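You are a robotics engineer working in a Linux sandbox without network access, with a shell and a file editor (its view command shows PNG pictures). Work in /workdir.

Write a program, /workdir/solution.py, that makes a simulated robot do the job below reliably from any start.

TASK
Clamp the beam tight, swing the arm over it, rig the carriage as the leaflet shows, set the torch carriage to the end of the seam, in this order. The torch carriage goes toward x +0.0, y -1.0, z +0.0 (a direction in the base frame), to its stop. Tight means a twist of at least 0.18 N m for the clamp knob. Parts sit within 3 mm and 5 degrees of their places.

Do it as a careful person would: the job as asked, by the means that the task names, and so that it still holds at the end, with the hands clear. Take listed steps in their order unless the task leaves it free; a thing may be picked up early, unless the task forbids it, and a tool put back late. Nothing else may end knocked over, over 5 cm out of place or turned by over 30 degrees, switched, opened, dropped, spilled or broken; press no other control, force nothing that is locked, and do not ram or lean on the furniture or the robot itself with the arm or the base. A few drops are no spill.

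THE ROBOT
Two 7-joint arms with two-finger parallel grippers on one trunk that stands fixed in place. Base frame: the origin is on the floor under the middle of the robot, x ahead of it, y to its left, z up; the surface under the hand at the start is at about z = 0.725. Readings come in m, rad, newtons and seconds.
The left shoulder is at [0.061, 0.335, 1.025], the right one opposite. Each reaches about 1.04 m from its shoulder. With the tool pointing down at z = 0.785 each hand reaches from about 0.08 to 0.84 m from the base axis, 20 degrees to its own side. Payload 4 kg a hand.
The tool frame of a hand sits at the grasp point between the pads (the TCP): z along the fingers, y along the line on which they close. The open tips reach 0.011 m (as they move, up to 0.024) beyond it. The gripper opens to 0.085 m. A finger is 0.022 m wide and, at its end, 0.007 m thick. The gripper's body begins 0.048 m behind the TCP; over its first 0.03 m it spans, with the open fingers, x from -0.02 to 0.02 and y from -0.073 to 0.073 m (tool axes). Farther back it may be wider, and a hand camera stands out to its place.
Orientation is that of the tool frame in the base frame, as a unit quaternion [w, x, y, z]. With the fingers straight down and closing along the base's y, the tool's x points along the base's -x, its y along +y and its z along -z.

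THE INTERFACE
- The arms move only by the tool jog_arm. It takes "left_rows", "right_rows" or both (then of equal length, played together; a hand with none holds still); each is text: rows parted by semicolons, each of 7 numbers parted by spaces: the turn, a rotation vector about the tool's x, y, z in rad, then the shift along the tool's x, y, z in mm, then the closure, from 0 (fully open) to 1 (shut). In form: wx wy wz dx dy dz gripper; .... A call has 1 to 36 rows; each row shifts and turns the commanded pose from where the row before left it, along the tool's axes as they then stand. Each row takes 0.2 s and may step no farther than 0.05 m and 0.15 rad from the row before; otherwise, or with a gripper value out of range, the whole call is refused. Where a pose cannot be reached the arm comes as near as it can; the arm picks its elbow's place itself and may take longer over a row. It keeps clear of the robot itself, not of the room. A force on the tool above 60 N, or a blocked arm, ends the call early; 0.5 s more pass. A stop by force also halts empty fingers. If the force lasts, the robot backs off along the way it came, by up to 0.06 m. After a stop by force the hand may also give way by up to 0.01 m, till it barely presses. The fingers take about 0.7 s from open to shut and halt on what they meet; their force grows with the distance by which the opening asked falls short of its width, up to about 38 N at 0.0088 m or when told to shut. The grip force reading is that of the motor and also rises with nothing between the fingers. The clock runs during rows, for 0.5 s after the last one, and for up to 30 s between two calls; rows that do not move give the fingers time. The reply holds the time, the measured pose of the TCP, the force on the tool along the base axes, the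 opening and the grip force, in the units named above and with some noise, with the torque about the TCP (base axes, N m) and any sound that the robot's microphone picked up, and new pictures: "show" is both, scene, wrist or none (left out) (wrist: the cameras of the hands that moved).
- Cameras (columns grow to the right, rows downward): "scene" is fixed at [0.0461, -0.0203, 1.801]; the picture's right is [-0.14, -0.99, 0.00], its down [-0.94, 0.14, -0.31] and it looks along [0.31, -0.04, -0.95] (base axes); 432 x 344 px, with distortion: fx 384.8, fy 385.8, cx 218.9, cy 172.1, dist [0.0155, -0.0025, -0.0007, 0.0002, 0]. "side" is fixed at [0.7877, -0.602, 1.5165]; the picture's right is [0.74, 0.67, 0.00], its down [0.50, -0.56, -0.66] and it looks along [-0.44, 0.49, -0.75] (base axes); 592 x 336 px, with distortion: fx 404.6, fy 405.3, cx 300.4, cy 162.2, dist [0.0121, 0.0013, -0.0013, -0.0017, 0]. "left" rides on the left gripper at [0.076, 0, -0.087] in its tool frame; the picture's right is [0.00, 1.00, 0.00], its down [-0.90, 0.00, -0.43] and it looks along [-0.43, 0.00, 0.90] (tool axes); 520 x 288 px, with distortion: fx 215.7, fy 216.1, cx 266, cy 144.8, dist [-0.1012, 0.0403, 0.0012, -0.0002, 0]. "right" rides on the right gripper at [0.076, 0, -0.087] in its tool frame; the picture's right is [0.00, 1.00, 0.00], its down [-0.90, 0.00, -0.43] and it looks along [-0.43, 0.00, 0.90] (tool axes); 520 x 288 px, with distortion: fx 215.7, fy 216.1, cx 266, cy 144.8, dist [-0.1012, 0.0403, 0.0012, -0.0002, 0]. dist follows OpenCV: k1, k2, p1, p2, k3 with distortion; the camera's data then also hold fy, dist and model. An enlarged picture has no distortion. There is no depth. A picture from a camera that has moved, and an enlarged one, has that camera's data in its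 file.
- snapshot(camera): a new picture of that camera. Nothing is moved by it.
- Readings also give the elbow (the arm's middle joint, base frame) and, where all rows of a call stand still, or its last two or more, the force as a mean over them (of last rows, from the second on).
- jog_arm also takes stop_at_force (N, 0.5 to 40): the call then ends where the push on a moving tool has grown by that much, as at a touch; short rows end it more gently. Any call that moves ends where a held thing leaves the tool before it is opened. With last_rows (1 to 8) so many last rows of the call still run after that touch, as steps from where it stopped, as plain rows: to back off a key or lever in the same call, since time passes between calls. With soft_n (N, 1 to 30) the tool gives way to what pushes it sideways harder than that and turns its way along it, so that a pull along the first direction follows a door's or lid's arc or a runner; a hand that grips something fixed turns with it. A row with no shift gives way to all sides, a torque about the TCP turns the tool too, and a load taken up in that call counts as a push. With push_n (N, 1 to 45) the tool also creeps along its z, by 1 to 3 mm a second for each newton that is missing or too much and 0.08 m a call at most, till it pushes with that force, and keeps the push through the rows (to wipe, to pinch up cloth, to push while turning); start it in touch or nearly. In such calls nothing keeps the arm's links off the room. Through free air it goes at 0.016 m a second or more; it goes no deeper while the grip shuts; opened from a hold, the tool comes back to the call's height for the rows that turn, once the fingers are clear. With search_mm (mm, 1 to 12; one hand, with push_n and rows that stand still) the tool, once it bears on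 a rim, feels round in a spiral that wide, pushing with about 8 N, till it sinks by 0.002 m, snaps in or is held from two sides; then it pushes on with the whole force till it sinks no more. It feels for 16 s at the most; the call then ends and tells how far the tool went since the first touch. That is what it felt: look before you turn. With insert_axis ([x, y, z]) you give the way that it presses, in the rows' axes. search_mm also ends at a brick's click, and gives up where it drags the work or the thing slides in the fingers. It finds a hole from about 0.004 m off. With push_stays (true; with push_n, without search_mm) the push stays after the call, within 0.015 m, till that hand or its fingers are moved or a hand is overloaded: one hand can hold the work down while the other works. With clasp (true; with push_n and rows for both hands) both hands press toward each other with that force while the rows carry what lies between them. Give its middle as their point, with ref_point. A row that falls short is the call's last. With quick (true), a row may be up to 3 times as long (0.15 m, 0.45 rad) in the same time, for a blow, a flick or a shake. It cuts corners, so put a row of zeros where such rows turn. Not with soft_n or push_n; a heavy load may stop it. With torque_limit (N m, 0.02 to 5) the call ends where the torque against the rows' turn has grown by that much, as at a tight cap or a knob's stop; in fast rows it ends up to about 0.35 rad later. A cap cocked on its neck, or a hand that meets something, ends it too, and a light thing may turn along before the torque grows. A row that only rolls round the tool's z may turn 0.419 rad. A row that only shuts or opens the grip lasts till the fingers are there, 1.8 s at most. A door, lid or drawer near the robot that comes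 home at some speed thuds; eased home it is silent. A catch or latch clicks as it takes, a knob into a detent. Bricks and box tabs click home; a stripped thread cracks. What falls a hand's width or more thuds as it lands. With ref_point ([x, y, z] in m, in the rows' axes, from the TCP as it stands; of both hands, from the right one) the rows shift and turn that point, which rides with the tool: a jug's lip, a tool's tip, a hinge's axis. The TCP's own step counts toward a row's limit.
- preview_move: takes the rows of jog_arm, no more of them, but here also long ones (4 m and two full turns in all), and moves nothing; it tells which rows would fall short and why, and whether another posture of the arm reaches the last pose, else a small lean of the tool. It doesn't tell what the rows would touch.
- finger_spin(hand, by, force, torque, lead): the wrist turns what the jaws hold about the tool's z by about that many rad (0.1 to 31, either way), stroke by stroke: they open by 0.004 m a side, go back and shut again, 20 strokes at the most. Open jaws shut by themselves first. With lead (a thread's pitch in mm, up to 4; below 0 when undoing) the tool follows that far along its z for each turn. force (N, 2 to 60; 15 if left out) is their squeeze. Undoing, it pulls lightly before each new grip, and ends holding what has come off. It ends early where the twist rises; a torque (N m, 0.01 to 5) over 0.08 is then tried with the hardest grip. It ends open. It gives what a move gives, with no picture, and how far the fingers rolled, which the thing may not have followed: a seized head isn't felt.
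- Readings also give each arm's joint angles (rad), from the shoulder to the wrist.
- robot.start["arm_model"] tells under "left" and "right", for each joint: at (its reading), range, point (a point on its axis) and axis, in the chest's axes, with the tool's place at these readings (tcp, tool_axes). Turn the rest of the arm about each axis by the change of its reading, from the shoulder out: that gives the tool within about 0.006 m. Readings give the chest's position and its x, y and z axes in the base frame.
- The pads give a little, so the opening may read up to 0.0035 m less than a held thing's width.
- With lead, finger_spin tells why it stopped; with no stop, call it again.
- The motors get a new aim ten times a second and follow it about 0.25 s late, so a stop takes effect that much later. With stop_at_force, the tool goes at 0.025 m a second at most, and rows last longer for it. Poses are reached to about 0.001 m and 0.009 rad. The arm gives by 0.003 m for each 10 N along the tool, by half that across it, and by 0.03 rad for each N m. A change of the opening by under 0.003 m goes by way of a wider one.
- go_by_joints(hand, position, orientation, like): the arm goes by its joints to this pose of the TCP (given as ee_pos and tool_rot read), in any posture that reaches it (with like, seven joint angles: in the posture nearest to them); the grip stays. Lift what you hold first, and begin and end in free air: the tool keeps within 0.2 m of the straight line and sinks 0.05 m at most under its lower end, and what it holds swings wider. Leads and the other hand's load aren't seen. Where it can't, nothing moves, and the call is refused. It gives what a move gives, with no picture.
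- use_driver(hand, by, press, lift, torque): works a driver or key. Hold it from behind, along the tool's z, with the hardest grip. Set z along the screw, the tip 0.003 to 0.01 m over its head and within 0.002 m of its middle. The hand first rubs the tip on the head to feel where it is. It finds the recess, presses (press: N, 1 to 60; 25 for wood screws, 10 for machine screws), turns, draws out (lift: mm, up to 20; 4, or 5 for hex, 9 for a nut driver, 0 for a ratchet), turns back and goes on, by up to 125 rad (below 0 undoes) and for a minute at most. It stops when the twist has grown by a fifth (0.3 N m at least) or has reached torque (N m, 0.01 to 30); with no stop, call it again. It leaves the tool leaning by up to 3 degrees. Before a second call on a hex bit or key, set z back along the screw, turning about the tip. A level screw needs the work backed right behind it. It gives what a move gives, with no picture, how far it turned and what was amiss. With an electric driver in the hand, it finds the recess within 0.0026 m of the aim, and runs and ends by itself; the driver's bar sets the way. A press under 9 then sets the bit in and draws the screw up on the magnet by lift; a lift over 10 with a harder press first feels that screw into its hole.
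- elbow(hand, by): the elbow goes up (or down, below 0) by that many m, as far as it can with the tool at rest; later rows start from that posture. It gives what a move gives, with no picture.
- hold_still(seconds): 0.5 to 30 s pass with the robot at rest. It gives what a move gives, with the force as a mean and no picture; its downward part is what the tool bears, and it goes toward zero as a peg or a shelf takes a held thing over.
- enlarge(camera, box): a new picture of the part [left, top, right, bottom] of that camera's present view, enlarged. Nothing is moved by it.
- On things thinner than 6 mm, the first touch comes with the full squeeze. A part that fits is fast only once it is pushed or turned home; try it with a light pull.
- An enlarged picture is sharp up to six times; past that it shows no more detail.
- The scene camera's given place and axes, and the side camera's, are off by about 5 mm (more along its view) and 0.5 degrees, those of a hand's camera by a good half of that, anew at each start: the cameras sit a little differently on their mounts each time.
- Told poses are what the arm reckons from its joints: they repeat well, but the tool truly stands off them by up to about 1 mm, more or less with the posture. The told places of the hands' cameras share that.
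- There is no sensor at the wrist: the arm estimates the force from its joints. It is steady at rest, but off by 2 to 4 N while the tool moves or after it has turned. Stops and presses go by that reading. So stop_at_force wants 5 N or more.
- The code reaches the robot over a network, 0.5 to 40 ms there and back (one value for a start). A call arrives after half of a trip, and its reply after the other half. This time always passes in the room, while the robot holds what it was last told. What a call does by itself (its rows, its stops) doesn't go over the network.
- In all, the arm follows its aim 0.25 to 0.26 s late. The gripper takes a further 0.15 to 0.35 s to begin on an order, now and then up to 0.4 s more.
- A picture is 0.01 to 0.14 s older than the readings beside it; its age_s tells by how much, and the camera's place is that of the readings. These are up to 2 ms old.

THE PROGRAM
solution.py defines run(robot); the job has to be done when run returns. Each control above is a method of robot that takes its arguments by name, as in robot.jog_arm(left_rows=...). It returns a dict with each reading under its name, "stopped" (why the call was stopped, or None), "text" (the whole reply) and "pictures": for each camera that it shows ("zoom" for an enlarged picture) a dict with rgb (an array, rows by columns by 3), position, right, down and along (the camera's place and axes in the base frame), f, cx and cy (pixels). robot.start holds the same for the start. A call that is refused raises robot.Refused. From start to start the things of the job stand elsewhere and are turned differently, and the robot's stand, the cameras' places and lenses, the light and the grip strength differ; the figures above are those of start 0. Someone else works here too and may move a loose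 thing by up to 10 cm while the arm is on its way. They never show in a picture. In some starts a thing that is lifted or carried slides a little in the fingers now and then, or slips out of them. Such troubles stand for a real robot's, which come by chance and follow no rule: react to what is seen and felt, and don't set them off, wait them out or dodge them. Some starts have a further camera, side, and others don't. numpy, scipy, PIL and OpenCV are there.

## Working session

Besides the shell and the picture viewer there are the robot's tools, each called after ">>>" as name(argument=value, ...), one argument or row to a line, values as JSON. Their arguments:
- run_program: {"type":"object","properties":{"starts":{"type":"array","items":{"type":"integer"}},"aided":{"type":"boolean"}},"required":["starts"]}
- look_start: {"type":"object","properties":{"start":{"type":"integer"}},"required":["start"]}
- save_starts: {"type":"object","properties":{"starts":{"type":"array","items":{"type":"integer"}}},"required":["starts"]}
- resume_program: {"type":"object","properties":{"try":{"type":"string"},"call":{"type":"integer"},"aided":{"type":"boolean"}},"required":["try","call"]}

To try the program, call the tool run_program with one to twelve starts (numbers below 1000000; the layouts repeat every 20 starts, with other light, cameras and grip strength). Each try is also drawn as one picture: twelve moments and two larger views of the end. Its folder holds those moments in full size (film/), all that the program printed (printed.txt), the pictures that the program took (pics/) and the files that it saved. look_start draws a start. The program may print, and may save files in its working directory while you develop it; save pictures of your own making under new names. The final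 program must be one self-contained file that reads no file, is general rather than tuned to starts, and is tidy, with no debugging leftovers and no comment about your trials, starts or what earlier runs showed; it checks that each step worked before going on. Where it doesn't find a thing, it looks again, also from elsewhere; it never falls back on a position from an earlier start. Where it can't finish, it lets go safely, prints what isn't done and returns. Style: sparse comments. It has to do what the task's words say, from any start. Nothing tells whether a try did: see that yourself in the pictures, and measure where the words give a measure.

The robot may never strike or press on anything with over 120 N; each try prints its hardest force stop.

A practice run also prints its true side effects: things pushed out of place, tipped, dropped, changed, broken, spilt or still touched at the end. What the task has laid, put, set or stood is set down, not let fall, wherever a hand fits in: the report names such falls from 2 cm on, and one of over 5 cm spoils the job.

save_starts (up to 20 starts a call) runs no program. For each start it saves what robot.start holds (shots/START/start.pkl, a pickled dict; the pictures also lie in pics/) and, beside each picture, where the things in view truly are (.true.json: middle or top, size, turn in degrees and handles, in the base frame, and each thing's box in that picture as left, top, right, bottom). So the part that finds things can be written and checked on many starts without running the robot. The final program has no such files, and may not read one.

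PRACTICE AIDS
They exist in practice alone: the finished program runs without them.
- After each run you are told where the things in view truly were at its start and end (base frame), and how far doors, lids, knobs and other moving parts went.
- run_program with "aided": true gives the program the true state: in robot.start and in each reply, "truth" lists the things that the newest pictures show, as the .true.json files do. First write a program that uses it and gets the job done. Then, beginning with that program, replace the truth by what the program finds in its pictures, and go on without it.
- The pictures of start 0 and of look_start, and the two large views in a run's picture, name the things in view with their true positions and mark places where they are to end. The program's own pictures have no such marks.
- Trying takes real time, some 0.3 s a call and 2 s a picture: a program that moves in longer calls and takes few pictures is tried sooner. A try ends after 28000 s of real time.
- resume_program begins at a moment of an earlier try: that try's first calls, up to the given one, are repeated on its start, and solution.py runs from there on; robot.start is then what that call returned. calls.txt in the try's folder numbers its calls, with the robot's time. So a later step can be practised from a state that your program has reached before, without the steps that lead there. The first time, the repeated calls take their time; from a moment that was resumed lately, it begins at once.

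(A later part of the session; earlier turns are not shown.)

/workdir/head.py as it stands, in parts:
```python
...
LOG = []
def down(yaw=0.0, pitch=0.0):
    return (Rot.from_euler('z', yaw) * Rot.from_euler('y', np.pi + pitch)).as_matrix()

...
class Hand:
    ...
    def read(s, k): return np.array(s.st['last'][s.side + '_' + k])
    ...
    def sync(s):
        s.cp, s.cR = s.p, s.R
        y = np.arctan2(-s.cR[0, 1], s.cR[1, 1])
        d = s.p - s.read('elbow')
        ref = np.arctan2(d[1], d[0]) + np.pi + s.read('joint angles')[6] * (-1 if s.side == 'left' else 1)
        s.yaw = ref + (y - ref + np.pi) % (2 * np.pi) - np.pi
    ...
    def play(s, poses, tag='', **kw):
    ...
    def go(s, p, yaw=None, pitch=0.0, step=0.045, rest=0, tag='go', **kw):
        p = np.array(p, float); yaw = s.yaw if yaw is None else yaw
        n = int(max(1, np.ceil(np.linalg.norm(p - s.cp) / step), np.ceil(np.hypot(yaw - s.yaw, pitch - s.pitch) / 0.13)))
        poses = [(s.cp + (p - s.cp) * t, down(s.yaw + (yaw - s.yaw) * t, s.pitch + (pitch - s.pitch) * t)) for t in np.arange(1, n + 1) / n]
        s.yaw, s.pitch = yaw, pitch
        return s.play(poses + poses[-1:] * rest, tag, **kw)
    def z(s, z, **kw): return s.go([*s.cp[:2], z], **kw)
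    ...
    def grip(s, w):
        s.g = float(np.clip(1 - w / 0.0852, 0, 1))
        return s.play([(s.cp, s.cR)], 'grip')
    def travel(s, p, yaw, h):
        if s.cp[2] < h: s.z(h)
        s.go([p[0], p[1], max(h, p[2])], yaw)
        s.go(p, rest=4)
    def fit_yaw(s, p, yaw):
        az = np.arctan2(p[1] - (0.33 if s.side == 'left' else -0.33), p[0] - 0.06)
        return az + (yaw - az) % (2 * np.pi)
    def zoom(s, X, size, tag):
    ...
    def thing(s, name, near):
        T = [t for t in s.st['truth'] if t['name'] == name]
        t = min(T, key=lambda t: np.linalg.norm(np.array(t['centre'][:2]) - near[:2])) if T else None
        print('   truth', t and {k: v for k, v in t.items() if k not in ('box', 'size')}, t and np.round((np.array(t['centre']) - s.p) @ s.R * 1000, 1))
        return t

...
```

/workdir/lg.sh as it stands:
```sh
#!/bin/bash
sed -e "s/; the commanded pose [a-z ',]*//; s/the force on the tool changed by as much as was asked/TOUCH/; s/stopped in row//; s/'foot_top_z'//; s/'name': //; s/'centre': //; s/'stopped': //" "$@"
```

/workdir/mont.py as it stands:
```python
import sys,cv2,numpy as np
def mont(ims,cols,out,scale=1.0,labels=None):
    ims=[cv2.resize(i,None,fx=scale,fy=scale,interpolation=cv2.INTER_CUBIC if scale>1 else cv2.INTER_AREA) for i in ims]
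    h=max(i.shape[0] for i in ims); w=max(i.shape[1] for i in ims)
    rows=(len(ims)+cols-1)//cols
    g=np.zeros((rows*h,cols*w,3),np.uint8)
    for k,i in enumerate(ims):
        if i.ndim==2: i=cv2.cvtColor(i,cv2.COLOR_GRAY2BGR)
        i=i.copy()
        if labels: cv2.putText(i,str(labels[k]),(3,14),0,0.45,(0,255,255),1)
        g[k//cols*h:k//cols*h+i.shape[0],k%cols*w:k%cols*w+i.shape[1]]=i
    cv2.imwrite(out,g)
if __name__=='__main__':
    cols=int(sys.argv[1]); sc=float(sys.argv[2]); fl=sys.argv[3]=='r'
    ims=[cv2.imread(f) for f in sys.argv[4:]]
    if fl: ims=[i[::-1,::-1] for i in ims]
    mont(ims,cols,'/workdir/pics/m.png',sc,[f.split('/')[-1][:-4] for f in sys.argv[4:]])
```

>>> resume_program(
  try="010_start26",
  call=247,
  aided=true,
)

```text
start 26: the program ran to its end; ended at 700 s after 18 calls; force stops 0; side effects: none; picture: runs/011_start26/film.png
truly, at the start (base frame, m): short tacked beam middle [0.341, -0.016, 0.737], turned -89.0 degrees; clamp strap middle [0.425, 0.291, 0.731], turned 82.0 degrees; clamp strap middle [0.358, -0.291, 0.731], turned 26.0 degrees; brake disc middle [0.466, 0.426, 0.73], turned -80.0 degrees; mini wire spool middle [0.662, 0.349, 0.738], turned 42.0 degrees; clamp knob middle [0.405, 0.355, 0.733], turned -42.0 degrees; clamp knob middle [0.414, -0.366, 0.733], turned 152.0 degrees; machine torch middle [0.495, -0.279, 0.798], turned -82.0 degrees; push handle middle [0.504, -0.344, 0.835], turned -82.0 degrees; spool cap middle [0.59, 0.294, 0.733], turned 19.0 degrees; torch carriage middle [0.561, 0.125, 0.767], slid to 0.0 (shut 0.0, open 0.22); torch block middle [0.499, -0.309, 0.771], turned -82.0 degrees; swing arm middle [0.561, 0.065, 0.861], turned to 0.0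 degrees (shut 0.0, open 90.0); seam rig leaflet middle [0.732, -0.042, 0.858], turned -90.0 degrees
truly, at the end (base frame, m): short tacked beam middle [0.451, 0.0, 0.759], turned -90.0 degrees; clamp strap middle [0.421, 0.16, 0.778], turned 90.0 degrees; clamp strap middle [0.419, -0.16, 0.778], turned 90.0 degrees; brake disc middle [0.561, 0.17, 0.782], turned -80.0 degrees; mini wire spool middle [0.561, 0.171, 0.8], turned 42.0 degrees; clamp knob middle [0.42, 0.16, 0.792], turned -162.0 degrees; clamp knob middle [0.42, -0.16, 0.792], turned -9.0 degrees; machine torch middle [0.495, -0.279, 0.798], turned -82.0 degrees; push handle middle [0.561, 0.067, 0.796], turned -90.0 degrees; spool cap middle [0.649, 0.261, 0.733], turned 159.0 degrees; torch carriage middle [0.561, 0.125, 0.767], slid to 0.0 (shut 0.0, open 0.22); swing arm middle [0.516, 0.11, 0.861], turned to 90.0 degrees (shut 0.0, open 90.0); seam rig leaflet middle [0.732, -0.042, 0.858], turned -90.0 degrees; torch block middle [0.499, -0.309, 0.771], turned -82.0 degrees
truly, parts that move: torch carriage slides from 0 (shut) to 220 (open) mm: 0 at the start, 0 to 0.1 on the way, 0 at the end; swing arm turns from 0 (shut) to 90 (open) degrees: 0 at the start, 0 to 90 on the way, 90 at the end
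: [0.0, 90.0]}, {'name': 'seam rig leaflet', 'centre': [0.732, -0.042, 0.858], 'size': [0.42, 0.193, 0.265], 'yaw': -90.0, 'tilt': 0, 'foot_top_z': [0.725, 0.99]}, {'name': 'torch block', 'centre': [0.499, -0.309, 0.771], 'size': [0.12, 0.07, 0.093], 'yaw': -82.0, 'tilt': 0, 'foot_top_z': [0.725, 0.818]}], 'pictures': {}}
{'stopped': None, 'text': 'every row is in reach', 'every row is in reach': '', 'truth': [{'name': 'short tacked beam', 'centre': [0.451, 0.0, 0.759], 'size': [0.36, 0.025, 0.025], 'yaw': -90.0, 'tilt': 0, 'foot_top_z': [0.747, 0.772]}, {'name': 'clamp strap', 'centre': [0.421, 0.16, 0.778], 'size': [0.022, 0.072, 0.012], 'yaw': 90.0, 'tilt': 0, 'foot_top_z': [0.772, 0.784]}, {'name': 'clamp strap', 'centre': [0.419, -0.16, 0.778], 'size': [0.022, 0.072, 0.012], 'yaw': 90.0, 'tilt': 0, 'foot_top_z': [0.772, 0.784]}, {'name': 'brake disc', 'centre': [0.561, 0.17, 0.782], 'size': [0.04, 0.04, 0.01], 'yaw': -80.0, 'tilt': 0, 'foot_top_z': [0.777, 0.787]}, {'name': 'mini wire spool', 'centre': [0.561, 0.171, 0.8], 'size': [0.058, 0.058, 0.026], 'yaw': 42.0, 'tilt': 0, 'foot_top_z': [0.787, 0.813]}, {'name': 'clamp knob', 'centre': [0.42, 0.16, 0.792], 'size': [0.028, 0.028, 0.017], 'yaw': -162.0, 'tilt': 0, 'foot_top_z': [0.784, 0.801]}, {'name': 'clamp knob', 'centre': [0.42, -0.16, 0.792], 'size': [0.028, 0.028, 0.017], 'yaw': -9.0, 'tilt': 0, 'foot_top_z': [0.784, 0.801]}, {'name': 'machine torch', 'centre': [0.495, -0.279, 0.798], 'size': [0.027, 0.027, 0.136], 'yaw': -82.0, 'tilt': 0, 'foot_top_z': [0.73, 0.866]}, {'name': 'push handle', 'centre': [0.561, 0.067, 0.796], 'size': [0.024, 0.024, 0.065], 'yaw': -90.0, 'tilt': 0, 'foot_top_z': [0.764, 0.829]}, {'name': 'spool cap', 'centre': [0.649, 0.261, 0.733], 'size': [0.024, 0.024, 0.016], 'yaw': 159.0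, 'tilt': 0, 'foot_top_z': [0.725, 0.741]}, {'name': 'torch carriage', 'centre': [0.561, 0.125, 0.767], 'moves': 'slides', 'axis': [0.0, -1.0, 0.0], 'now': 0.0, 'shut_open': [0.0, 0.22]}, {'name': 'swing arm', 'centre': [0.516, 0.11, 0.861], 'handles': [[0.501, 0.11, 0.861]], 'moves': 'turns', 'axis': [0.0, 0.0, -1.0], 'pivot': [0.561, 0.11, 0.85], 'now': 90.0, 'shut_open': [0.0, 90.0]}, {'name': 'seam rig leaflet', 'centre': [0.732, -0.042, 0.858], 'size': [0.42, 0.193, 0.265], 'yaw': -90.0, 'tilt': 0, 'foot_top_z': [0.725, 0.99]}, {'name': 'torch block', 'centre': [0.499, -0.309, 0.771], 'size': [0.12, 0.07, 0.093], 'yaw': -82.0, 'tilt': 0, 'foot_top_z': [0.725, 0.818]}], 'pictures': {}}
```

```bash
cd /workdir && ./lg.sh runs/011_start26/printed.txt | cut -c1-520; tail -5 runs/010_start26/printed.txt | cut -c1-300; grep -n "cap" runs/010_start26/printed.txt | cut -c1-200
```

```text
 688.0 r press     [560.   66.4  94. ] e [ 0.1 -0.1 -6. ] [-4. -1.  3.] F [-0.6 -0.7 -1.6] w 0.0848 0.1 j7 -2.063 

 689.1 r press     [560.3  66.2  92.6] e [ 0.3 -0.2  0.6] [ 3.  0. -0.] F [ 0.1  1.6 -0.8] w 0.0848 0.2 j7 -2.056 

 690.2 r press     [560.   66.3  90.5] e [ 0.  -0.1  0.5] [ 3.  0. -0.] F [ 0.4  0.4 -0.7] w 0.0848 0.0 j7 -2.056 

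 691.3 r press     [560.3  66.3  88.5] e [ 0.3 -0.1  0.5] [ 3.  0. -0.] F [ 0.3  0.4 -0.6] w 0.0848 0.1 j7 -2.056 

 692.4 r press     [560.2  66.2  86.6] e [ 0.2 -0.2  0.6] [ 3.  0. -0.] F [-0.3  1.3 -0.7] w 0.0848 0.1 j7 -2.054 

 693.5 r press     [560.2  66.2  84.4] e [ 0.2 -0.2  0.4] [ 3.  0. -0.] F [0.2 1.1 0.4] w 0.0848 0.0 j7 -2.054 

 694.6 r press     [560.3  66.4  82.6] e [0.3 0.  0.6] [ 3.  0. -0.] F [ 0.2  0.6 -0.3] w 0.0848 0.0 j7 -2.054 

 695.8 r press     [560.1  66.2  80.9] e [ 0.1 -0.2  0.9] [ 3.  0. -0.] F [1.1 0.6 0.1] w 0.0848 0.1 j7 -2.053 

   truth {'push handle', [0.561, 0.067, 0.796], 'yaw': -90.0, 'tilt': 0, : [0.764, 0.829]} [-0.8 -0.9  9.9]
 696.9 r go        [559.9  66.   88.4] e [-0.1 -0.4  0.4] [ 3.  0. -0.] F [-0.4  1.6 -1.1] w 0.0848 0.2 j7 -2.054 
 698.4 r grip      [559.9  66.   88.2] e [-0.1 -0.4  0.2] [ 3.  0. -0.] F [-1.1  1.6 -0.9] w 0.04 0.2 j7 -2.054 
 699.7 r go        [559.9  66.2 148. ] e [-0.1 -0.2  0. ] [ 3.  0. -0.] F [-0.6 -1.1  0. ] w 0.04 0.2 j7 -2.072 
   truth {'push handle', [0.561, 0.067, 0.796], 'yaw': -90.0, 'tilt': 0, : [0.764, 0.829]} [-0.6 -1.1 77. ]
{None, 'text': 'right hand would fall short: row 2, 3 (row 2: joint 6, 7 at its end (1 is at the shoulder); short by 0.001 m and 1.431 rad; another posture of the arm reaches the last pose)', 'right hand would fall short': 'row 2, 3 (row 2: joint 6, 7 at its end (1 is at the shoulder); short by 0.001 m and 1.431 rad; another posture of the arm reaches the last pose)', 'truth': [{'short tacked beam', [0.451, 0.0, 0.759], 'size': [0.36, 0.025, 0.025], 'yaw': -90.0, 'tilt': 0, : [0.747, 0.772]}, {'name': 'clamp strap'
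{None, 'text': 'right hand would fall short: row 1, 2 (row 1: joint 7 at its end (1 is at the shoulder); short by 0.0 m and 1.623 rad; another posture of the arm reaches the last pose)', 'right hand would fall short': 'row 1, 2 (row 1: joint 7 at its end (1 is at the shoulder); short by 0.0 m and 1.623 rad; another posture of the arm reaches the last pose)', 'truth': [{'short tacked beam', [0.451, 0.0, 0.759], 'size': [0.36, 0.025, 0.025], 'yaw': -90.0, 'tilt': 0, : [0.747, 0.772]}, {'name': 'clamp strap', 'centre'
{None, 'text': 'every row is in reach', 'every row is in reach': '', 'truth': [{'short tacked beam', [0.451, 0.0, 0.759], 'size': [0.36, 0.025, 0.025], 'yaw': -90.0, 'tilt': 0, : [0.747, 0.772]}, {'name': 'clamp strap', 'centre': [0.421, 0.16, 0.778], 'size': [0.022, 0.072, 0.012], 'yaw': 90.0, 'tilt': 0, 'foot_top_z': [0.772, 0.784]}, {'name': 'clamp strap', 'centre': [0.419, -0.16, 0.778], 'size': [0.022, 0.072, 0.012], 'yaw': 90.0, 'tilt': 0, 'foot_top_z': [0.772, 0.784]}, {'name': 'brake disc', 'centre': [0.561
   truth {'name': 'torch carriage', 'centre': [0.561, -0.095, 0.767], 'moves': 'slides', 'axis': [0.0, -1.0, 0.0], 'now': 0.22, 'shut_open': [0.0, 0.22]} [-61.    0.8 118.5]
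 764.9 r go        [ 562.9 -155.4  274.3] e [ 1.6  0.3 -0.7] [-3.  3. -8.] F [ 0.1 -0.6  1.6] w 0.0396 0.0 j7 -1.754 
 766.3 r go        [ 451.8 -147.6  374.9] e [ 1.8  2.4 -0.1] [-3.  6. -6.] F [-0.4 -2.1  1.6] w 0.0396 0.0 j7 -1.913 
 768.6 r go        [ 451.9 -147.9  375.3] e [1.9 2.1 0.3] [-4.  7. -7.] F [-0.5 -3.1  2.1] w 0.0396 0.1 j7 -1.911 
[{'name': 'short tacked beam', 'centre': [0.451, 0.0, 0.759], 'size': [0.36, 0.025, 0.025], 'yaw': -90.0, 'tilt': 0, 'foot_top_z': [0.747, 0.772]}, {'name': 'clamp strap', 'centre': [0.421, 0.16, 0.778], 'size': [0.022, 0.072, 0.012], 'yaw': 90.0, 'tilt': 0, 'foot_top_z': [0.772, 0.784]}, {'name': '
4:   truth {'name': 'spool cap', 'centre': [0.566, 0.191, 0.821], 'yaw': 16.0, 'tilt': 0, 'foot_top_z': [0.813, 0.829]} [ 1.1  0.2 78.3]
13:   truth {'name': 'spool cap', 'centre': [0.565, 0.191, 0.851], 'yaw': 15.0, 'tilt': 0, 'foot_top_z': [0.843, 0.859]} [-0.4 -0.9 20.1]
18:   truth {'name': 'spool cap', 'centre': [0.56, 0.17, 0.835], 'yaw': 15.0, 'tilt': 0, 'foot_top_z': [0.827, 0.843]} [ 0.2 -0.8 20.4]
20:   truth {'name': 'spool cap', 'centre': [0.561, 0.17, 0.823], 'yaw': 15.0, 'tilt': 0, 'foot_top_z': [0.815, 0.831]} [ 0.  -0.5 19.9]
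27:   truth {'name': 'spool cap', 'centre': [0.561, 0.17, 0.821], 'yaw': 15.0, 'tilt': 0, 'foot_top_z': [0.813, 0.829]} [-0.6  0.4 73.6]
108:[{'name': 'short tacked beam', 'centre': [0.451, 0.0, 0.759], 'size': [0.36, 0.025, 0.025], 'yaw': -90.0, 'tilt': 0, 'foot_top_z': [0.747, 0.772]}, {'name': 'clamp strap', 'centre': [0.421, 0.16, 
```

```bash
cd /workdir && grep -n -A14 "held\|handle" runs/010_start26/printed.txt | sed -n '20,52p' | ./lg.sh | cut -c1-220; cat head.py > solution.py && cat >> solution.py <<'E'
def job(robot):
    st = {'last': robot.start, 'truth': robot.start.get('truth', [])}
    robot.start['pictures'] = {s: robot.snapshot(camera=s)['pictures'][s] for s in ('left', 'right')}
    L, R = Hand(robot, 'left', st), Hand(robot, 'right', st)
    R.g = 1
    for k in range(8):
        r = R.z(R.cp[2] - 0.002, tag='press', rest=2)
        st['truth'] = r['truth']; R.thing('push handle', R.p)
        print(r['text'][:600] if r.get('heard') else '')
        if r.get('heard'): break
    r = R.play([(R.cp, R.cR)] * 8, 'push', push_n=30); print(r['text'])
    st['truth'] = r['truth']; R.thing('push handle', R.p)
    R.sync()
    R.z(R.cp[2] + 0.006, stop_at_force=6, rest=2); R.z(R.cp[2] + 0.006, stop_at_force=6, rest=2)
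    st['truth'] = st['last']['truth']; R.thing('push handle', R.p)
    R.grip(0.04)
    R.z(R.cp[2] + 0.06, rest=2)
    R.zoom(R.p - Z * 0.06, 0.07, 'on'); R.thing('push handle', R.p)
E
```

```text
52:   truth {'push handle', [0.561, 0.067, 0.799], 'yaw': -90.0, 'tilt': 0, : [0.767, 0.832]} [ 0.4  0.4 29.4]
53- 683.7 r press     [561.4  67.4 103.4] e [0. 0. 2.] [-0. -0. -0.] F [-1.  -0.9  2.3] w 0.024 29.8 j7 -2.066 
54- 684.9 r press     [561.4  67.4 103.4] e [0. 0. 4.] [-0.  3. -0.] F [-1.4 -1.7  5.8] w 0.024 30.0 j7 -2.066 
55- 686.0 r press     [561.5  67.5 103.2] e [0.1 0.1 5.8] [-0.  3. -0.] F [-2.6 -2.7  8.3] w 0.024 29.6 j7 -2.066 
56- 687.1 r press     [561.4  67.4 102.2] e [-0.1 -0.1  1. ] [-0.  3. -0.] F [-4.2 -3.1  9.9] w 0.024 29.9 j7 -2.066 
57- 688.8 r grip      [561.3  67.3 102.2] e [-0.2 -0.2  1. ] [-0. -0. -0.] F [-1.6 -1.4 -1.2] w 0.0396 0.1 j7 -2.066 
58- 690.8 r go        [561.4  67.1 156. ] e [-0.1 -0.4 -5.2] [-0. -0. -0.] F [-1.5 -1.8 -1.7] w 0.0396 0.1 j7 -2.08 
59:   truth {'push handle', [0.561, 0.067, 0.798], 'yaw': -90.0, 'tilt': 0, : [0.766, 0.831]} [ 0.1  0.4 83. ]
60- 691.7 r go        [561.   66.9 244.9] e [-0.4 -0.2 -0.1] [ 0. -3. -0.] F [-0.9  0.8 -2.1] w 0.0516 0.0 j7 -2.112 
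61- 693.8 r go        [ 493.5 -279.6  244.2] e [-1.5 -0.6 -0.8] [ 6. -2.  2.] F [-0.1 -0.6 -1.4] w 0.0516 0.1 j7 -1.379 
62- 695.5 r go        [ 494.6 -279.   186.7] e [-0.4  0.  -0.3] [ 2. -4.  0.] F [-0.1 -1.  -1.9] w 0.0516 0.1 j7 -1.351 
63-   truth {'machine torch', [0.495, -0.279, 0.798], 'yaw': -82.0, 'tilt': 0, : [0.73, 0.866]} [  0.2   0.1 113.7]
64- 696.7 r go        [ 494.6 -279.1  186.6] e [-0.4 -0.1 -0.4] [ 2. -4.  0.] F [ 0.1 -0.5 -1.7] w 0.0516 0.0 j7 -1.351 
65- 697.8 r align     [ 494.6 -279.   186.6] e [-0.8 -0.1 -0.8] [ 2. -4.  0.] F [-0.3 -0.6 -1.6] w 0.0516 0.0 j7 -1.351 
66- 698.9 r align     [ 494.6 -279.   186.6] e [-1.2 -0.1 -1.2] [ 2. -4.  0.] F [-0.3 -0.6 -1.6] w 0.0516 0.0 j7 -1.351 
67- 700.0 r align     [ 495.7 -278.9  187.7] e [-0.5  0.  -0.5] [ 2. -1.  0.] F [-2.2 -2.1 -2.8] w 0.0516 0.0 j7 -1.351 
68- 700.7 r go        [ 494.9 -278.6  148.1] e [-0.1  0.4  1.1] [ 2. -1.  0.] F [-1.1 -1.1 -2.7] w 0.0516 0.0 j7 -1.323 
69- 702.2 r down      [ 495.5 -278.4  127.5] e [0.5 0.6 0.5] [ 2. -4.  0.] F [-0.9  2.3  3.9] w 0.0516 0.0 j7 -1.307 
70- 703.5 r grip      [ 494.8 -278.2  127.6] e [-0.2  0.8  0.6] [ 2. -1.  0.] F [-1.   1.7  2.6] w 0.0268 29.3 j7 -1.307 
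71- 706.6 r go        [ 495.  -279.   227.8] e [0.  0.  0.8] [ 2. -1.  0.] F [-0.7  2.8  0. ] w 0.0268 30.0 j7 -1.375 
72-   truth {'machine torch', [0.495, -0.28, 0.898], 'yaw': -82.0, 'tilt': 0, : [0.83, 0.966]} [ 1.1  0.2 54.8]
73- 707.6 r go        [ 494.9 -279.1  295.5] e [-0.1 -0.1  0.5] [ 2. -1.  0.] F [-1.3  2.7 -3. ] w 0.0268 29.7 j7 -1.408 
--
108:[{'short tacked beam', [0.451, 0.0, 0.759], 'size': [0.36, 0.025, 0.025], 'yaw': -90.0, 'tilt': 0, : [0.747, 0.772]}, {'name': 'clamp strap', 'centre': [0.421, 0.16, 0.778], 'size': [0.022, 0.072, 0.012], 'yaw': 90.0
```

>>> resume_program(
  try="010_start26",
  call=247,
  aided=true,
)

```text
start 26: the program ran to its end; ended at 694 s after 9 calls; force stops 0; side effects: none; picture: runs/012_start26/film.png
truly, at the start (base frame, m): short tacked beam middle [0.341, -0.016, 0.737], turned -89.0 degrees; clamp strap middle [0.425, 0.291, 0.731], turned 82.0 degrees; clamp strap middle [0.358, -0.291, 0.731], turned 26.0 degrees; brake disc middle [0.466, 0.426, 0.73], turned -80.0 degrees; mini wire spool middle [0.662, 0.349, 0.738], turned 42.0 degrees; clamp knob middle [0.405, 0.355, 0.733], turned -42.0 degrees; clamp knob middle [0.414, -0.366, 0.733], turned 152.0 degrees; machine torch middle [0.495, -0.279, 0.798], turned -82.0 degrees; push handle middle [0.504, -0.344, 0.835], turned -82.0 degrees; spool cap middle [0.59, 0.294, 0.733], turned 19.0 degrees; torch carriage middle [0.561, 0.125, 0.767], slid to 0.0 (shut 0.0, open 0.22); torch block middle [0.499, -0.309, 0.771], turned -82.0 degrees; swing arm middle [0.561, 0.065, 0.861], turned to 0.0 degrees (shut 0.0, open 90.0); seam rig leaflet middle [0.732, -0.042, 0.858], turned -90.0 degrees
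truly, at the end (base frame, m): short tacked beam middle [0.451, 0.0, 0.759], turned -90.0 degrees; clamp strap middle [0.421, 0.16, 0.778], turned 90.0 degrees; clamp strap middle [0.419, -0.16, 0.778], turned 90.0 degrees; brake disc middle [0.561, 0.17, 0.782], turned -80.0 degrees; mini wire spool middle [0.561, 0.171, 0.8], turned 42.0 degrees; clamp knob middle [0.42, 0.16, 0.792], turned -162.0 degrees; clamp knob middle [0.42, -0.16, 0.792], turned -9.0 degrees; machine torch middle [0.495, -0.279, 0.798], turned -82.0 degrees; push handle middle [0.561, 0.068, 0.795], turned -90.0 degrees; spool cap middle [0.649, 0.261, 0.733], turned 159.0 degrees; torch carriage middle [0.561, 0.125, 0.767], slid to 0.0 (shut 0.0, open 0.22); swing arm middle [0.516, 0.11, 0.861], turned to 90.0 degrees (shut 0.0, open 90.0); seam rig leaflet middle [0.732, -0.042, 0.858], turned -90.0 degrees; torch block middle [0.499, -0.309, 0.771], turned -82.0 degrees
truly, parts that move: torch carriage slides from 0 (shut) to 220 (open) mm: 0 at the start, 0 to 0 on the way, 0 at the end; swing arm turns from 0 (shut) to 90 (open) degrees: 0 at the start, 0 to 90 on the way, 90 at the end
elbow: [0.1148, 0.3299, 1.4419]
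right_ee_pos: [0.5611, 0.0677, 0.8234]
right_tool_rot: [0.002, 0.709, -0.705, 0.001]
right_contact_force: [-1.6, 0.2, 7.7]
right_mean force: [-1.83, 0.17, 8.11]
right_torque: [-0.15, 0.25, 0.14]
right_grip_width: 0.024
right_grip_force: 29.8
right
 689.6 r push      [560.6  67.4  97.5] e [ 0.3  1.1 -2.7] [ 1. -1.  3.] F [-6.3 -2.7 28.1] w 0.024 29.3 j7 -2.061 
time_s: 689.6
left_ee_pos: [0.4184, 0.3008, 1.0538]
left_tool_rot: [0.001, 0.708, 0.707, 0.002]
left_contact_force: [0.3, -1.6, 0.7]
left_mean force: [0.36, -1.62, 0.82]
left_torque: [0.17, -0.05, -0.03]
left_grip_width: 0.04
left_grip_force: 0.1
left_joint angles: [0.105, 0.131, 0.031, 1.695, -0.003, 1.314, -1.642]
left_elbow: [0.1148, 0.3299, 1.4419]
right_ee_pos: [0.5612, 0.0683, 0.822]
right_tool_rot: [-0.001, 0.709, -0.705, 0.0]
right_contact_force: [-6.3, -2.7, 28.1]
right_mean force: [-6.97, -3.72, 25.13]
right_torque: [-0.46, 0.62, 0.09]
right_grip_width: 0.024
right_grip_force: 29.3
right_joint angles: [0.812, 1.0, 0.347, 1.0, -0.316, 1.185, -2.061]
right_elbow: [0.309, -0.0758, 1.2499]
right joints allow a turn about the tool's z of: [1.222, -5.76]
chest position: [-0.0005, 0.0, 1.025]
chest axes: [[1.0, 0.0, 0.0007], [0.0, 1.0, 0.0002], [-0.0007, -0.0002, 1.0]]
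   truth {'name': 'push handle', 'centre': [0.561, 0.068, 0.794], 'yaw': -90.0, 'tilt': 1, 'foot_top_z': [0.762, 0.827]} [-0.6 -0.4 28.5]
 690.5 r go        [560.5  67.2  97.7] e [-0.1 -0.2 -5.8] [ 4. -4.  0.] F [-0.6 -2.4  1.3] w 0.024 29.3 j7 -2.061 {'stopped': "stopped in row 2 (right hand): the force on the tool changed by as much as was asked; the commanded pose now lies on the row's line, as far along as the tool got"}
 691.6 r go        [560.4  67.3  97.8] e [-0.1  0.1 -5.9] [ 1. -1.  0.] F [ 0.3  1.1 -0.5] w 0.024 29.4 j7 -2.061 {'stopped': "stopped in row 2 (right hand): the force on the tool changed by as much as was asked; the commanded pose now lies on the row's line, as far along as the tool got"}
   truth {'name': 'push handle', 'centre': [0.561, 0.068, 0.795], 'yaw': -90.0, 'tilt': 1, 'foot_top_z': [0.762, 0.828]} [-0.7 -0.6 27.8]
 692.7 r grip      [560.4  67.3  97.9] e [0.  0.  0.1] [0. 0. 0.] F [ 0.1  1.8 -0.6] w 0.0396 0.2 j7 -2.061 
 694.0 r go        [560.2  67.  157.6] e [-0.2 -0.3 -0.2] [ 1. -1.  0.] F [-0.2  0.6 -1.6] w 0.0396 0.0 j7 -2.079 
   truth {'name': 'push handle', 'centre': [0.561, 0.068, 0.795], 'yaw': -90.0, 'tilt': 1, 'foot_top_z': [0.762, 0.828]} [-0.9 -0.7 87.6]
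```

```bash
cd /workdir && ./lg.sh runs/012_start26/printed.txt | cut -c1-320
```

```text
 687.5 r press     [560.5  66.8  98.9] e [ 0.2  0.5 -1.3] [-4.  1.  3.] F [-1.6  0.2  7.7] w 0.024 29.8 j7 -2.065 {'heard': 'snap'}
   truth {'push handle', [0.561, 0.067, 0.795], 'yaw': -90.0, 'tilt': 0, : [0.762, 0.827]} [-0.3 -0.6 28.9]
time_s: 687.5
left_ee_pos: [0.4189, 0.3009, 1.0535]
left_tool_rot: [0.001, 0.708, 0.707, 0.002]
left_contact_force: [0.9, -1.6, 0.8]
left_mean force: [0.86, -1.79, 0.77]
left_torque: [0.17, 0.05, 0.03]
left_grip_width: 0.04
left_grip_force: 0.0
left_joint angles: [0.105, 0.131, 0.031, 1.695, -0.003, 1.314, -1.642]
left_elbow: [0.1148, 0.3299, 1.4419]
right_ee_pos: [0.5611, 0.0677, 0.8234]
right_tool_rot: [0.002, 0.709, -0.705, 0.001]
right_contact_force: [-1.6, 0.2, 7.7]
right_mean force: [-1.83, 0.17, 8.11]
right_torque: [-0.15, 0.25, 0.14]
right_grip_width: 0.024
right_grip_force: 29.8
right
 689.6 r push      [560.6  67.4  97.5] e [ 0.3  1.1 -2.7] [ 1. -1.  3.] F [-6.3 -2.7 28.1] w 0.024 29.3 j7 -2.061 
time_s: 689.6
left_ee_pos: [0.4184, 0.3008, 1.0538]
left_tool_rot: [0.001, 0.708, 0.707, 0.002]
left_contact_force: [0.3, -1.6, 0.7]
left_mean force: [0.36, -1.62, 0.82]
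left_torque: [0.17, -0.05, -0.03]
left_grip_width: 0.04
left_grip_force: 0.1
left_joint angles: [0.105, 0.131, 0.031, 1.695, -0.003, 1.314, -1.642]
left_elbow: [0.1148, 0.3299, 1.4419]
right_ee_pos: [0.5612, 0.0683, 0.822]
right_tool_rot: [-0.001, 0.709, -0.705, 0.0]
right_contact_force: [-6.3, -2.7, 28.1]
right_mean force: [-6.97, -3.72, 25.13]
right_torque: [-0.46, 0.62, 0.09]
right_grip_width: 0.024
right_grip_force: 29.3
right_joint angles: [0.812, 1.0, 0.347, 1.0, -0.316, 1.185, -2.061]
right_elbow: [0.309, -0.0758, 1.2499]
right joints allow a turn about the tool's z of: [1.222, -5.76]
chest position: [-0.0005, 0.0, 1.025]
chest axes: [[1.0, 0.0, 0.0007], [0.0, 1.0, 0.0002], [-0.0007, -0.0002, 1.0]]
   truth {'push handle', [0.561, 0.068, 0.794], 'yaw': -90.0, 'tilt': 1, : [0.762, 0.827]} [-0.6 -0.4 28.5]
 690.5 r go        [560.5  67.2  97.7] e [-0.1 -0.2 -5.8] [ 4. -4.  0.] F [-0.6 -2.4  1.3] w 0.024 29.3 j7 -2.061 {" 2 (right hand): TOUCH"}
 691.6 r go        [560.4  67.3  97.8] e [-0.1  0.1 -5.9] [ 1. -1.  0.] F [ 0.3  1.1 -0.5] w 0.024 29.4 j7 -2.061 {" 2 (right hand): TOUCH"}
   truth {'push handle', [0.561, 0.068, 0.795], 'yaw': -90.0, 'tilt': 1, : [0.762, 0.828]} [-0.7 -0.6 27.8]
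 692.7 r grip      [560.4  67.3  97.9] e [0.  0.  0.1] [0. 0. 0.] F [ 0.1  1.8 -0.6] w 0.0396 0.2 j7 -2.061 
 694.0 r go        [560.2  67.  157.6] e [-0.2 -0.3 -0.2] [ 1. -1.  0.] F [-0.2  0.6 -1.6] w 0.0396 0.0 j7 -2.079 
   truth {'push handle', [0.561, 0.068, 0.795], 'yaw': -90.0, 'tilt': 1, : [0.762, 0.828]} [-0.9 -0.7 87.6]
```

```bash
cd /workdir && cat > v2.py <<'E'
import pickle,numpy as np
from scipy.spatial.transform import Rotation as Rot
np.set_printoptions(suppress=True,linewidth=200)
CAM_P = np.array([0.0763, 0, -0.087])
CAM_R = np.array([[0, 1, 0], [-0.903, 0, -0.4297], [-0.4297, 0, 0.903]]).T
L=pickle.load(open('runs/005_start6/calib.pkl','rb'))
L2=pickle.load(open('runs/009_start26/log.pkl','rb'))
for LL in (L,L2):
  for side in ('left','right'):
    A=[];b=[]
    for p in LL:
        if p['side']!=side: continue
        Rt=np.array([p['right'],p['down'],p['along']]).T@CAM_R.T
        A.append(np.c_[Rt,np.eye(3)]); b.append(p['position']-Rt@CAM_P-p['p'])
    A=np.vstack(A+[np.eye(6)[2:3]]); b=np.r_[np.concatenate(b),0]*1000
    x=np.linalg.lstsq(A,b,rcond=None)[0]; print(side,x.round(2)); print((b-A@x)[:-1].reshape(-1,3).T.round(1))
for s in range(8):
    st=pickle.load(open(f'shots/{s}/start.pkl','rb'))
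    o=[]
    for side in('left','right'):
        p=st['pictures'][side]; Rt=np.array([p['right'],p['down'],p['along']]).T@CAM_R.T
        o.append(((p['position']-Rt@CAM_P-st[side+'_ee_pos'])*1000).round(1))
    print(s,*o)
print([ (p['f'],p['cx'],p['cy'],p['rgb'].shape) for p in L[:8]])
E
python3 v2.py; cat runs/005_start6/*.py 2>/dev/null | tail -30; ls runs/005_start6 runs/004_start6/pics | head -80
```

```text
left [-0.03 -0.02  0.    0.58 -0.19 -0.15]
[[-0.   0.  -0.3  0.2 -0.1 -0.1 -0.1  0.1 -0.   0.2  0.1  0.1]
 [-0.  -0.1 -0.1 -0.   0.2  0.1  0.  -0.1 -0.2  0.2 -0.   0. ]
 [-0.   0.1  0.1  0.1  0.   0.  -0.1  0.2 -0.  -0.2  0.  -0.2]]
right [ 0.   -0.    0.   -0.86  0.67  0.04]
[[-0.1 -0.2 -0.1 -0.2 -0.1 -0.1  0.4 -0.2  0.2  0.4 -0.   0.1]
 [ 0.1 -0.   0.1 -0.1  0.3 -0.2  0.   0.1 -0.1  0.  -0.  -0.2]
 [-0.  -0.   0.2  0.2  0.1 -0.2 -0.2  0.1  0.2 -0.1 -0.  -0.3]]
left [-0.07  0.09  0.01  0.1   0.15 -0.09]
[[-0.  -0.1 -0.1 -0.  -0.2 -0.1  0.1  0.2  0.1  0.  -0.1  0.1  0.2  0.   0.  -0.1  0.3 -0.   0.  -0.1 -0.2  0.1  0.   0.  -0.2]
 [-0.1 -0.1  0.1  0.1  0.1 -0.5 -0.1 -0.2 -0.2  0.3  0.2  0.   0.  -0.   0.1 -0.1  0.1 -0.   0.1 -0.1 -0.  -0.   0.1 -0.   0.1]
 [-0.2  0.2 -0.   0.   0.1 -0.1 -0.1  0.1 -0.1  0.   0.   0.2 -0.1  0.2 -0.2 -0.1 -0.2  0.   0.   0.1 -0.1  0.1 -0.1 -0.1  0.2]]
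right [ 0.08  0.08 -0.   -1.58 -0.98  0.21]
[[ 0.1  0.1 -0.   0.1 -0.   0.2 -0.1 -0.1  0.2 -0.2  0.   0.2  0.  -0.1 -0.2 -0.2 -0. ]
 [-0.3 -0.1 -0.   0.1  0.2 -0.2  0.1  0.2  0.1  0.1 -0.  -0.1  0.   0.1 -0.2 -0.2  0.3]
 [ 0.2  0.1  0.  -0.3 -0.1  0.1  0.1 -0.3  0.3 -0.1  0.2 -0.1 -0.3  0.1  0.1 -0.2  0.1]]
0 [-0.7 -0.4 -0.1] [0.9 0.1 0.1]
1 [ 0.5  1.  -0.1] [-1.1 -0.7  0.4]
2 [ 0.7  0.4 -0. ] [-1.3 -0.6  0. ]
3 [-0.6  0.1  0. ] [ 0.7 -0.6  0.1]
4 [-0.1 -1.2 -0. ] [0.6 1.1 0.3]
5 [ 0.7  0.6 -0.3] [-1.3 -0.1  0.1]
6 [ 0.2 -0.4 -0.5] [-0.6  0.5 -0.1]
7 [ 0.5  0.5 -0.4] [-1.3 -0.3  0.2]
[(505.6, 261.0, 223.7, (289, 520, 3)), (506.0, 261.0, 222.5, (289, 520, 3)), (503.6, 259.8, 222.3, (289, 520, 3)), (508.4, 259.8, 222.9, (289, 520, 3)), (508.6, 262.4, 222.9, (289, 520, 3)), (923.9, 262.0, -155.1, (289, 520, 3)), (721.1, 261.5, 298.1, (289, 520, 3)), (381.0, 261.7, 276.6, (289, 520, 3))]
        st['last'] = robot.jog_arm(left_rows='0 0 0 0 0 0 %f' % g); show('g%.1f' % g)
        if g in (0.5, 1.0): robot.snapshot(camera='left')
    st['last'] = robot.jog_arm(left_rows='0 0 0 0 0 0 0'); show('open')
    print(robot.preview_move(left_rows='0 0 0 -600 0 0 0'))
    print(robot.preview_move(left_rows='0 0 -2 -100 0 0 0'))
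    L.go(np.array([0.35, 0.55, 1.1]), down(1.0))
    pics = []
    def orbit(a, X, yaws, h, size, back=0.0):
        for y in yaws:
            Rm = down(y)
            p = np.array(X) + Rm @ np.array([back, 0, -h])
            a.go(p, Rm)
            st['last'] = robot.hold_still(seconds=1.0)
            z = zoom(robot, a, X, size)
            z.update(side=a.side, p=a.p, R=a.R, q=st['last'][a.side + '_joint angles'], elbow=st['last'][a.side + '_elbow'])
            pics.append(z)
    orbit(R, [0.44, -0.16, 0.75], [0, -1.2, -2.4, -3.6, -4.7], 0.16, 0.14)
    orbit(R, [0.44, -0.16, 0.76], [-4.71], 0.14, 0.09, back=0.14)
    orbit(R, [0.55, -0.16, 0.75], [-4.71], 0.22, 0.12)
    R.go(np.array([0.5, 0, 1.1]))
    orbit(R, [0.5, 0, 0.74], [-4.71, -3.14, -1.57, 0], 0.36, 0.3, back=-0.03)
    orbit(R, [0.561, 0.07, 0.81], [0], 0.2, 0.16, back=0.1)
    R.go(np.array([0.35, -0.55, 1.1]), down(-1.0))
    orbit(L, [0.44, 0.16, 0.75], [0.3, 1.2, 2.4, 3.6, 4.7], 0.17, 0.14)
    orbit(L, [0.561, 0.13, 0.80], [4.71], 0.15, 0.16)
    orbit(L, [0.561, 0.13, 0.81], [4.71], 0.13, 0.16, back=0.14)
    L.go(np.array([0.5, 0, 1.1]))
    orbit(L, [0.5, 0, 0.74], [4.71, 3.14, 1.57], 0.36, 0.3, back=-0.03)
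    orbit(L, [0.561, 0.05, 0.83], [1.57, 0], 0.16, 0.14)
    pickle.dump(pics, open('calib.pkl', 'wb'))
runs/004_start6/pics:
000_left.json
000_left.png
000_right.json
000_right.png
000_scene.json
000_scene.png
000_side.json
000_side.png
006_zoom.json
006_zoom.png
010_zoom.json
010_zoom.png
013_zoom.json
013_zoom.png
017_zoom.json
017_zoom.png
022_zoom.json
022_zoom.png
027_zoom.json
027_zoom.png
030_zoom.json
030_zoom.png
034_zoom.json
034_zoom.png
039_zoom.json
039_zoom.png
042_zoom.json
042_zoom.png
047_zoom.json
047_zoom.png
051_zoom.json
051_zoom.png
054_zoom.json
054_zoom.png
059_zoom.json
059_zoom.png
063_zoom.json
063_zoom.png
066_zoom.json
066_zoom.png
070_zoom.json
070_zoom.png
073_zoom.json
073_zoom.png
074_left.json
074_left.png

runs/005_start6:
calib.pkl
calls.txt
film
film.png
pics
printed.txt
solution.py
```

```bash
cd /workdir && python3 mont.py 4 0.92 n $(for i in 0 1 2 3 4 5 7 8 9 10; do echo shots/$i/pics/000_left.png shots/$i/pics/000_right.png; done)
```

```text
(no output)
```

View /workdir/pics/m.png

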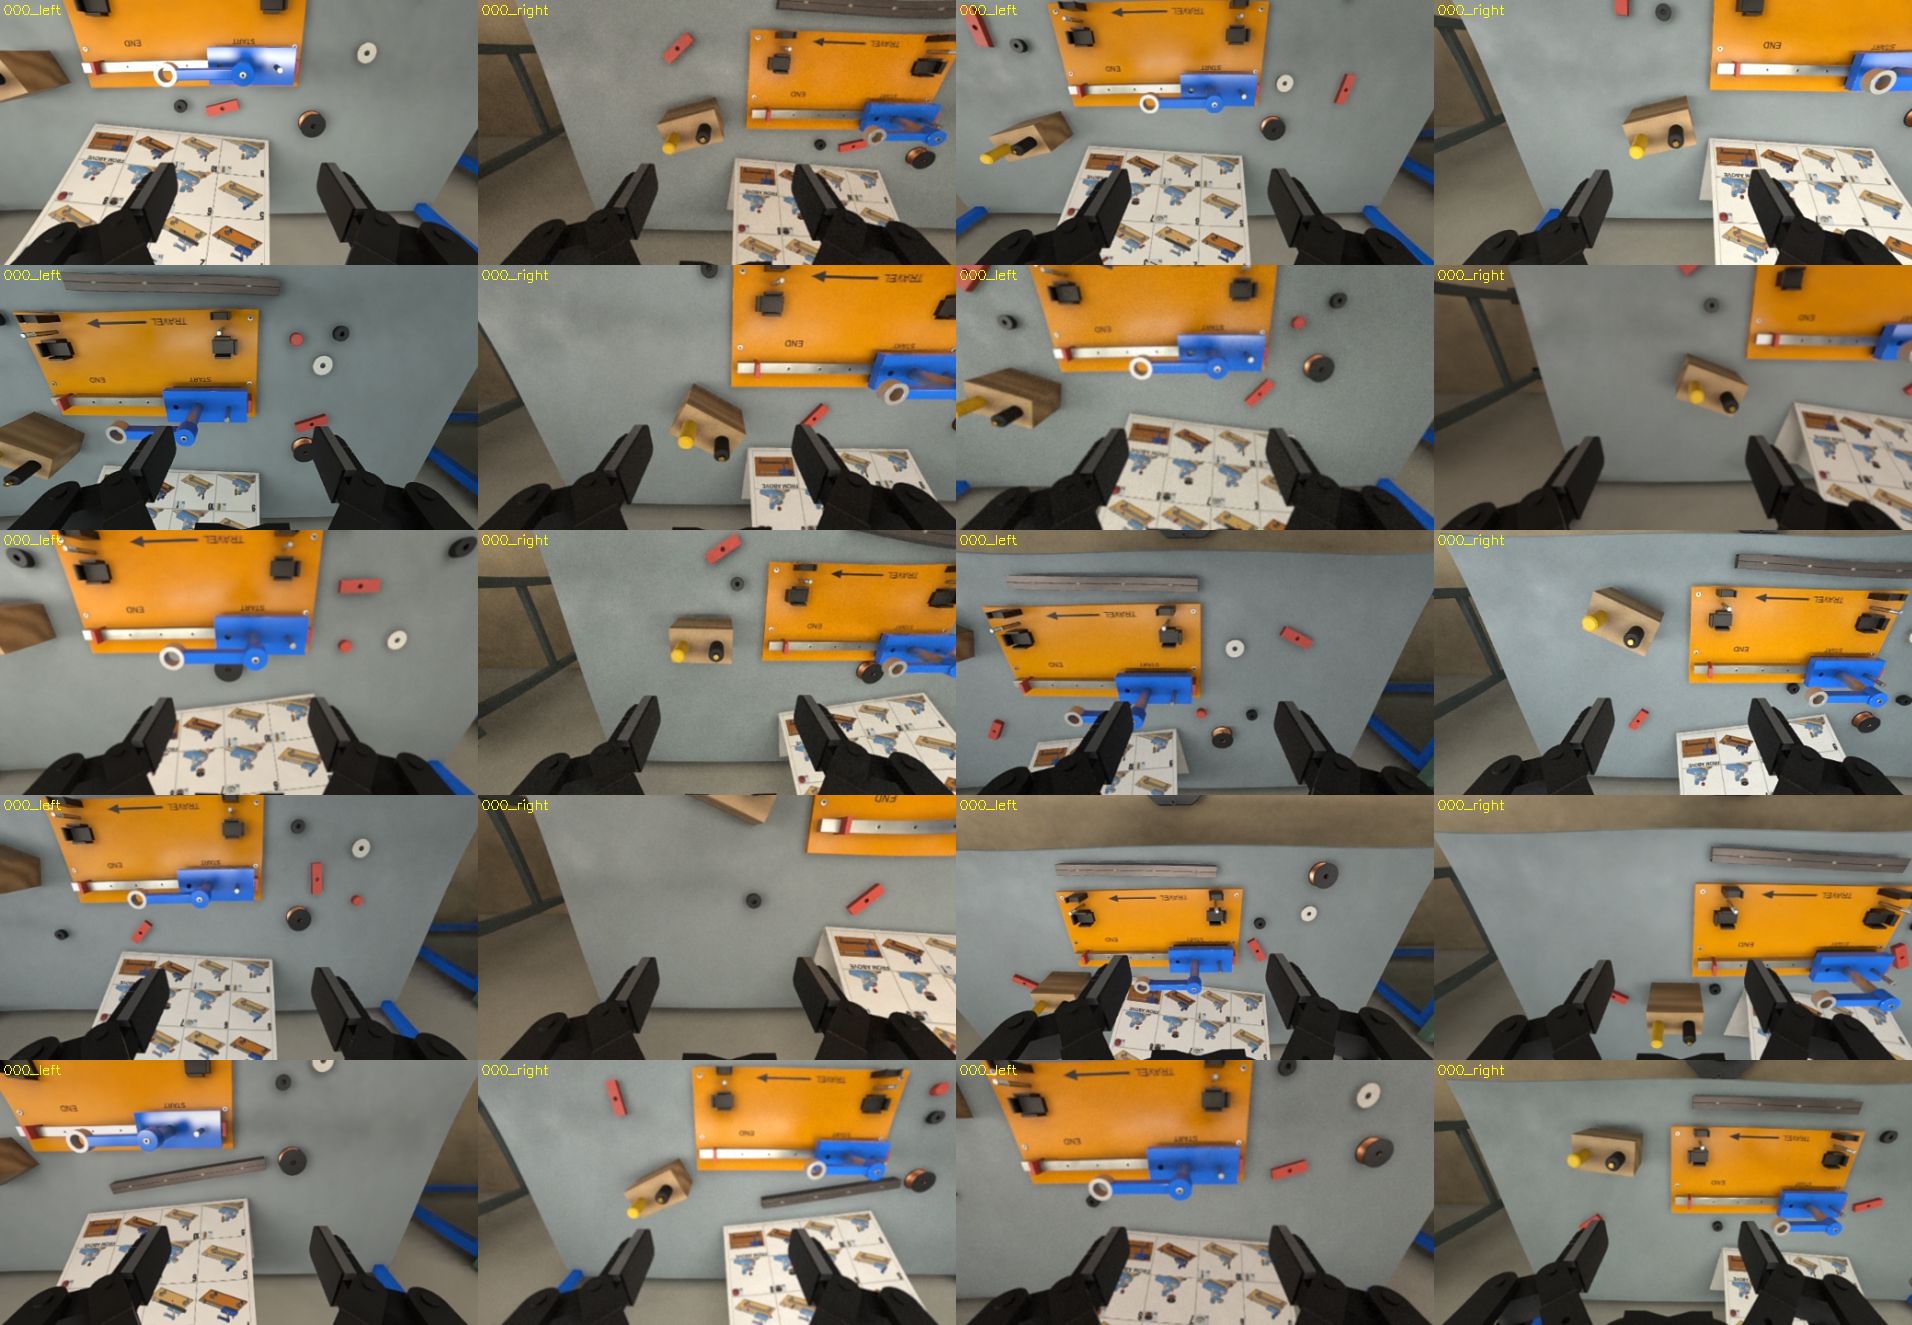

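```bash
cd /workdir && cat head.py > solution.py && cat >> solution.py <<'E'
def job(robot):
    st = {'last': robot.start, 'truth': robot.start.get('truth', [])}
    L, R = Hand(robot, 'left', st), Hand(robot, 'right', st)
    seen = {}
    def shot(h, box, tag):
        r = robot.enlarge(camera=h.side, box=box)
        for t in r['truth']: seen[t['name'], tuple(np.round(t['centre'], 2))] = t
        LOG.append(dict(r['pictures']['zoom'], tag=tag, side=h.side, p=h.read('ee_pos'), R=h.R, truth=r['truth'], w=float(h.read('grip_width')), q=h.read('joint angles')))
    def aim(h, X, size, tag):
        v = (h.R @ CAM_R).T @ (np.array(X) - h.p - h.R @ CAM_P)
        x, y = v[:2] / v[2]; r2 = x * x + y * y
        k = 1 - 0.1012 * r2 + 0.0403 * r2 * r2
        u, w = 266 + 215.7 * x * k, 144.8 + 216.1 * y * k
        a = max(30, 216 * size / 2 / v[2])
        shot(h, [int(max(0, u - a)), int(max(0, w - a)), int(min(520, u + a)), int(min(288, w + a))], tag)
    def park(h): 
        s = 1 if h is L else -1
        h.travel([0.42, s * 0.5, 1.1], h.fit_yaw([0.42, s * 0.5], s * np.pi / 2), 1.05)
    park(L); park(R)
    for h, s in ((L, 1), (R, -1)):
        for xy in ((0.5, 0.42), (0.6, 0.1), (0.36, 0.1)):
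            p = [xy[0], s * xy[1], 1.1]
            h.go(p, h.fit_yaw(p, s * np.pi / 2), rest=4)
            shot(h, [86, 0, 276, 190], 'survey'); shot(h, [256, 0, 446, 190], 'survey')
        O = np.array([t for k, t in seen.items() if k[0] == 'torch carriage'][0]['centre']) - [0.061, 0.125, 0.042]
        X = O + [-0.036, s * 0.21, 0.014]
        for yaw, pitch in ((np.pi - s * 1.7, 0), (np.pi, 0), (np.pi, 0.5), (np.pi + s * 1.7, 0), (np.pi + s * 1.57, -0.5)):
            Rm = down(yaw, pitch)
            p = X - Rm @ (CAM_P + 0.31 * np.array([-0.35, 0, 0.937]))
            p[2] = max(p[2], 0.93)
            h.go(p, h.fit_yaw(p, yaw), pitch, rest=5)
            aim(h, X, 0.16, 'calib')
        park(h)
    for h, s in ((L, 1), (R, -1)):
        for t in sorted(seen.values(), key=lambda t: t['centre'][0]):
            c = np.array(t['centre'])
            if t['name'] in ('swing arm', 'seam rig leaflet', 'push handle', 'machine torch') or s * c[1] <= 0: continue
            p = np.array([c[0], c[1], 0.97 if t['name'] in ('torch block', 'torch carriage') else 0.93])
            if p[0] > O[0] + 0.14 and abs(p[1] - O[1]) < 0.4: p[0] = O[0] + 0.14
            S = np.array([0.06, s * 0.33]); d = np.linalg.norm(p[:2] - S)
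            p[:2] = S + (p[:2] - S) * np.clip(d, 0.25, 0.64) / d
            h.travel(p, h.fit_yaw(p, s * 1.2), 0.97)
            aim(h, c, 0.42 if 'beam' in t['name'] else 0.2 if 'torch' in t['name'] else 0.11, t['name'])
        park(h)
E
```

```text
(no output)
```

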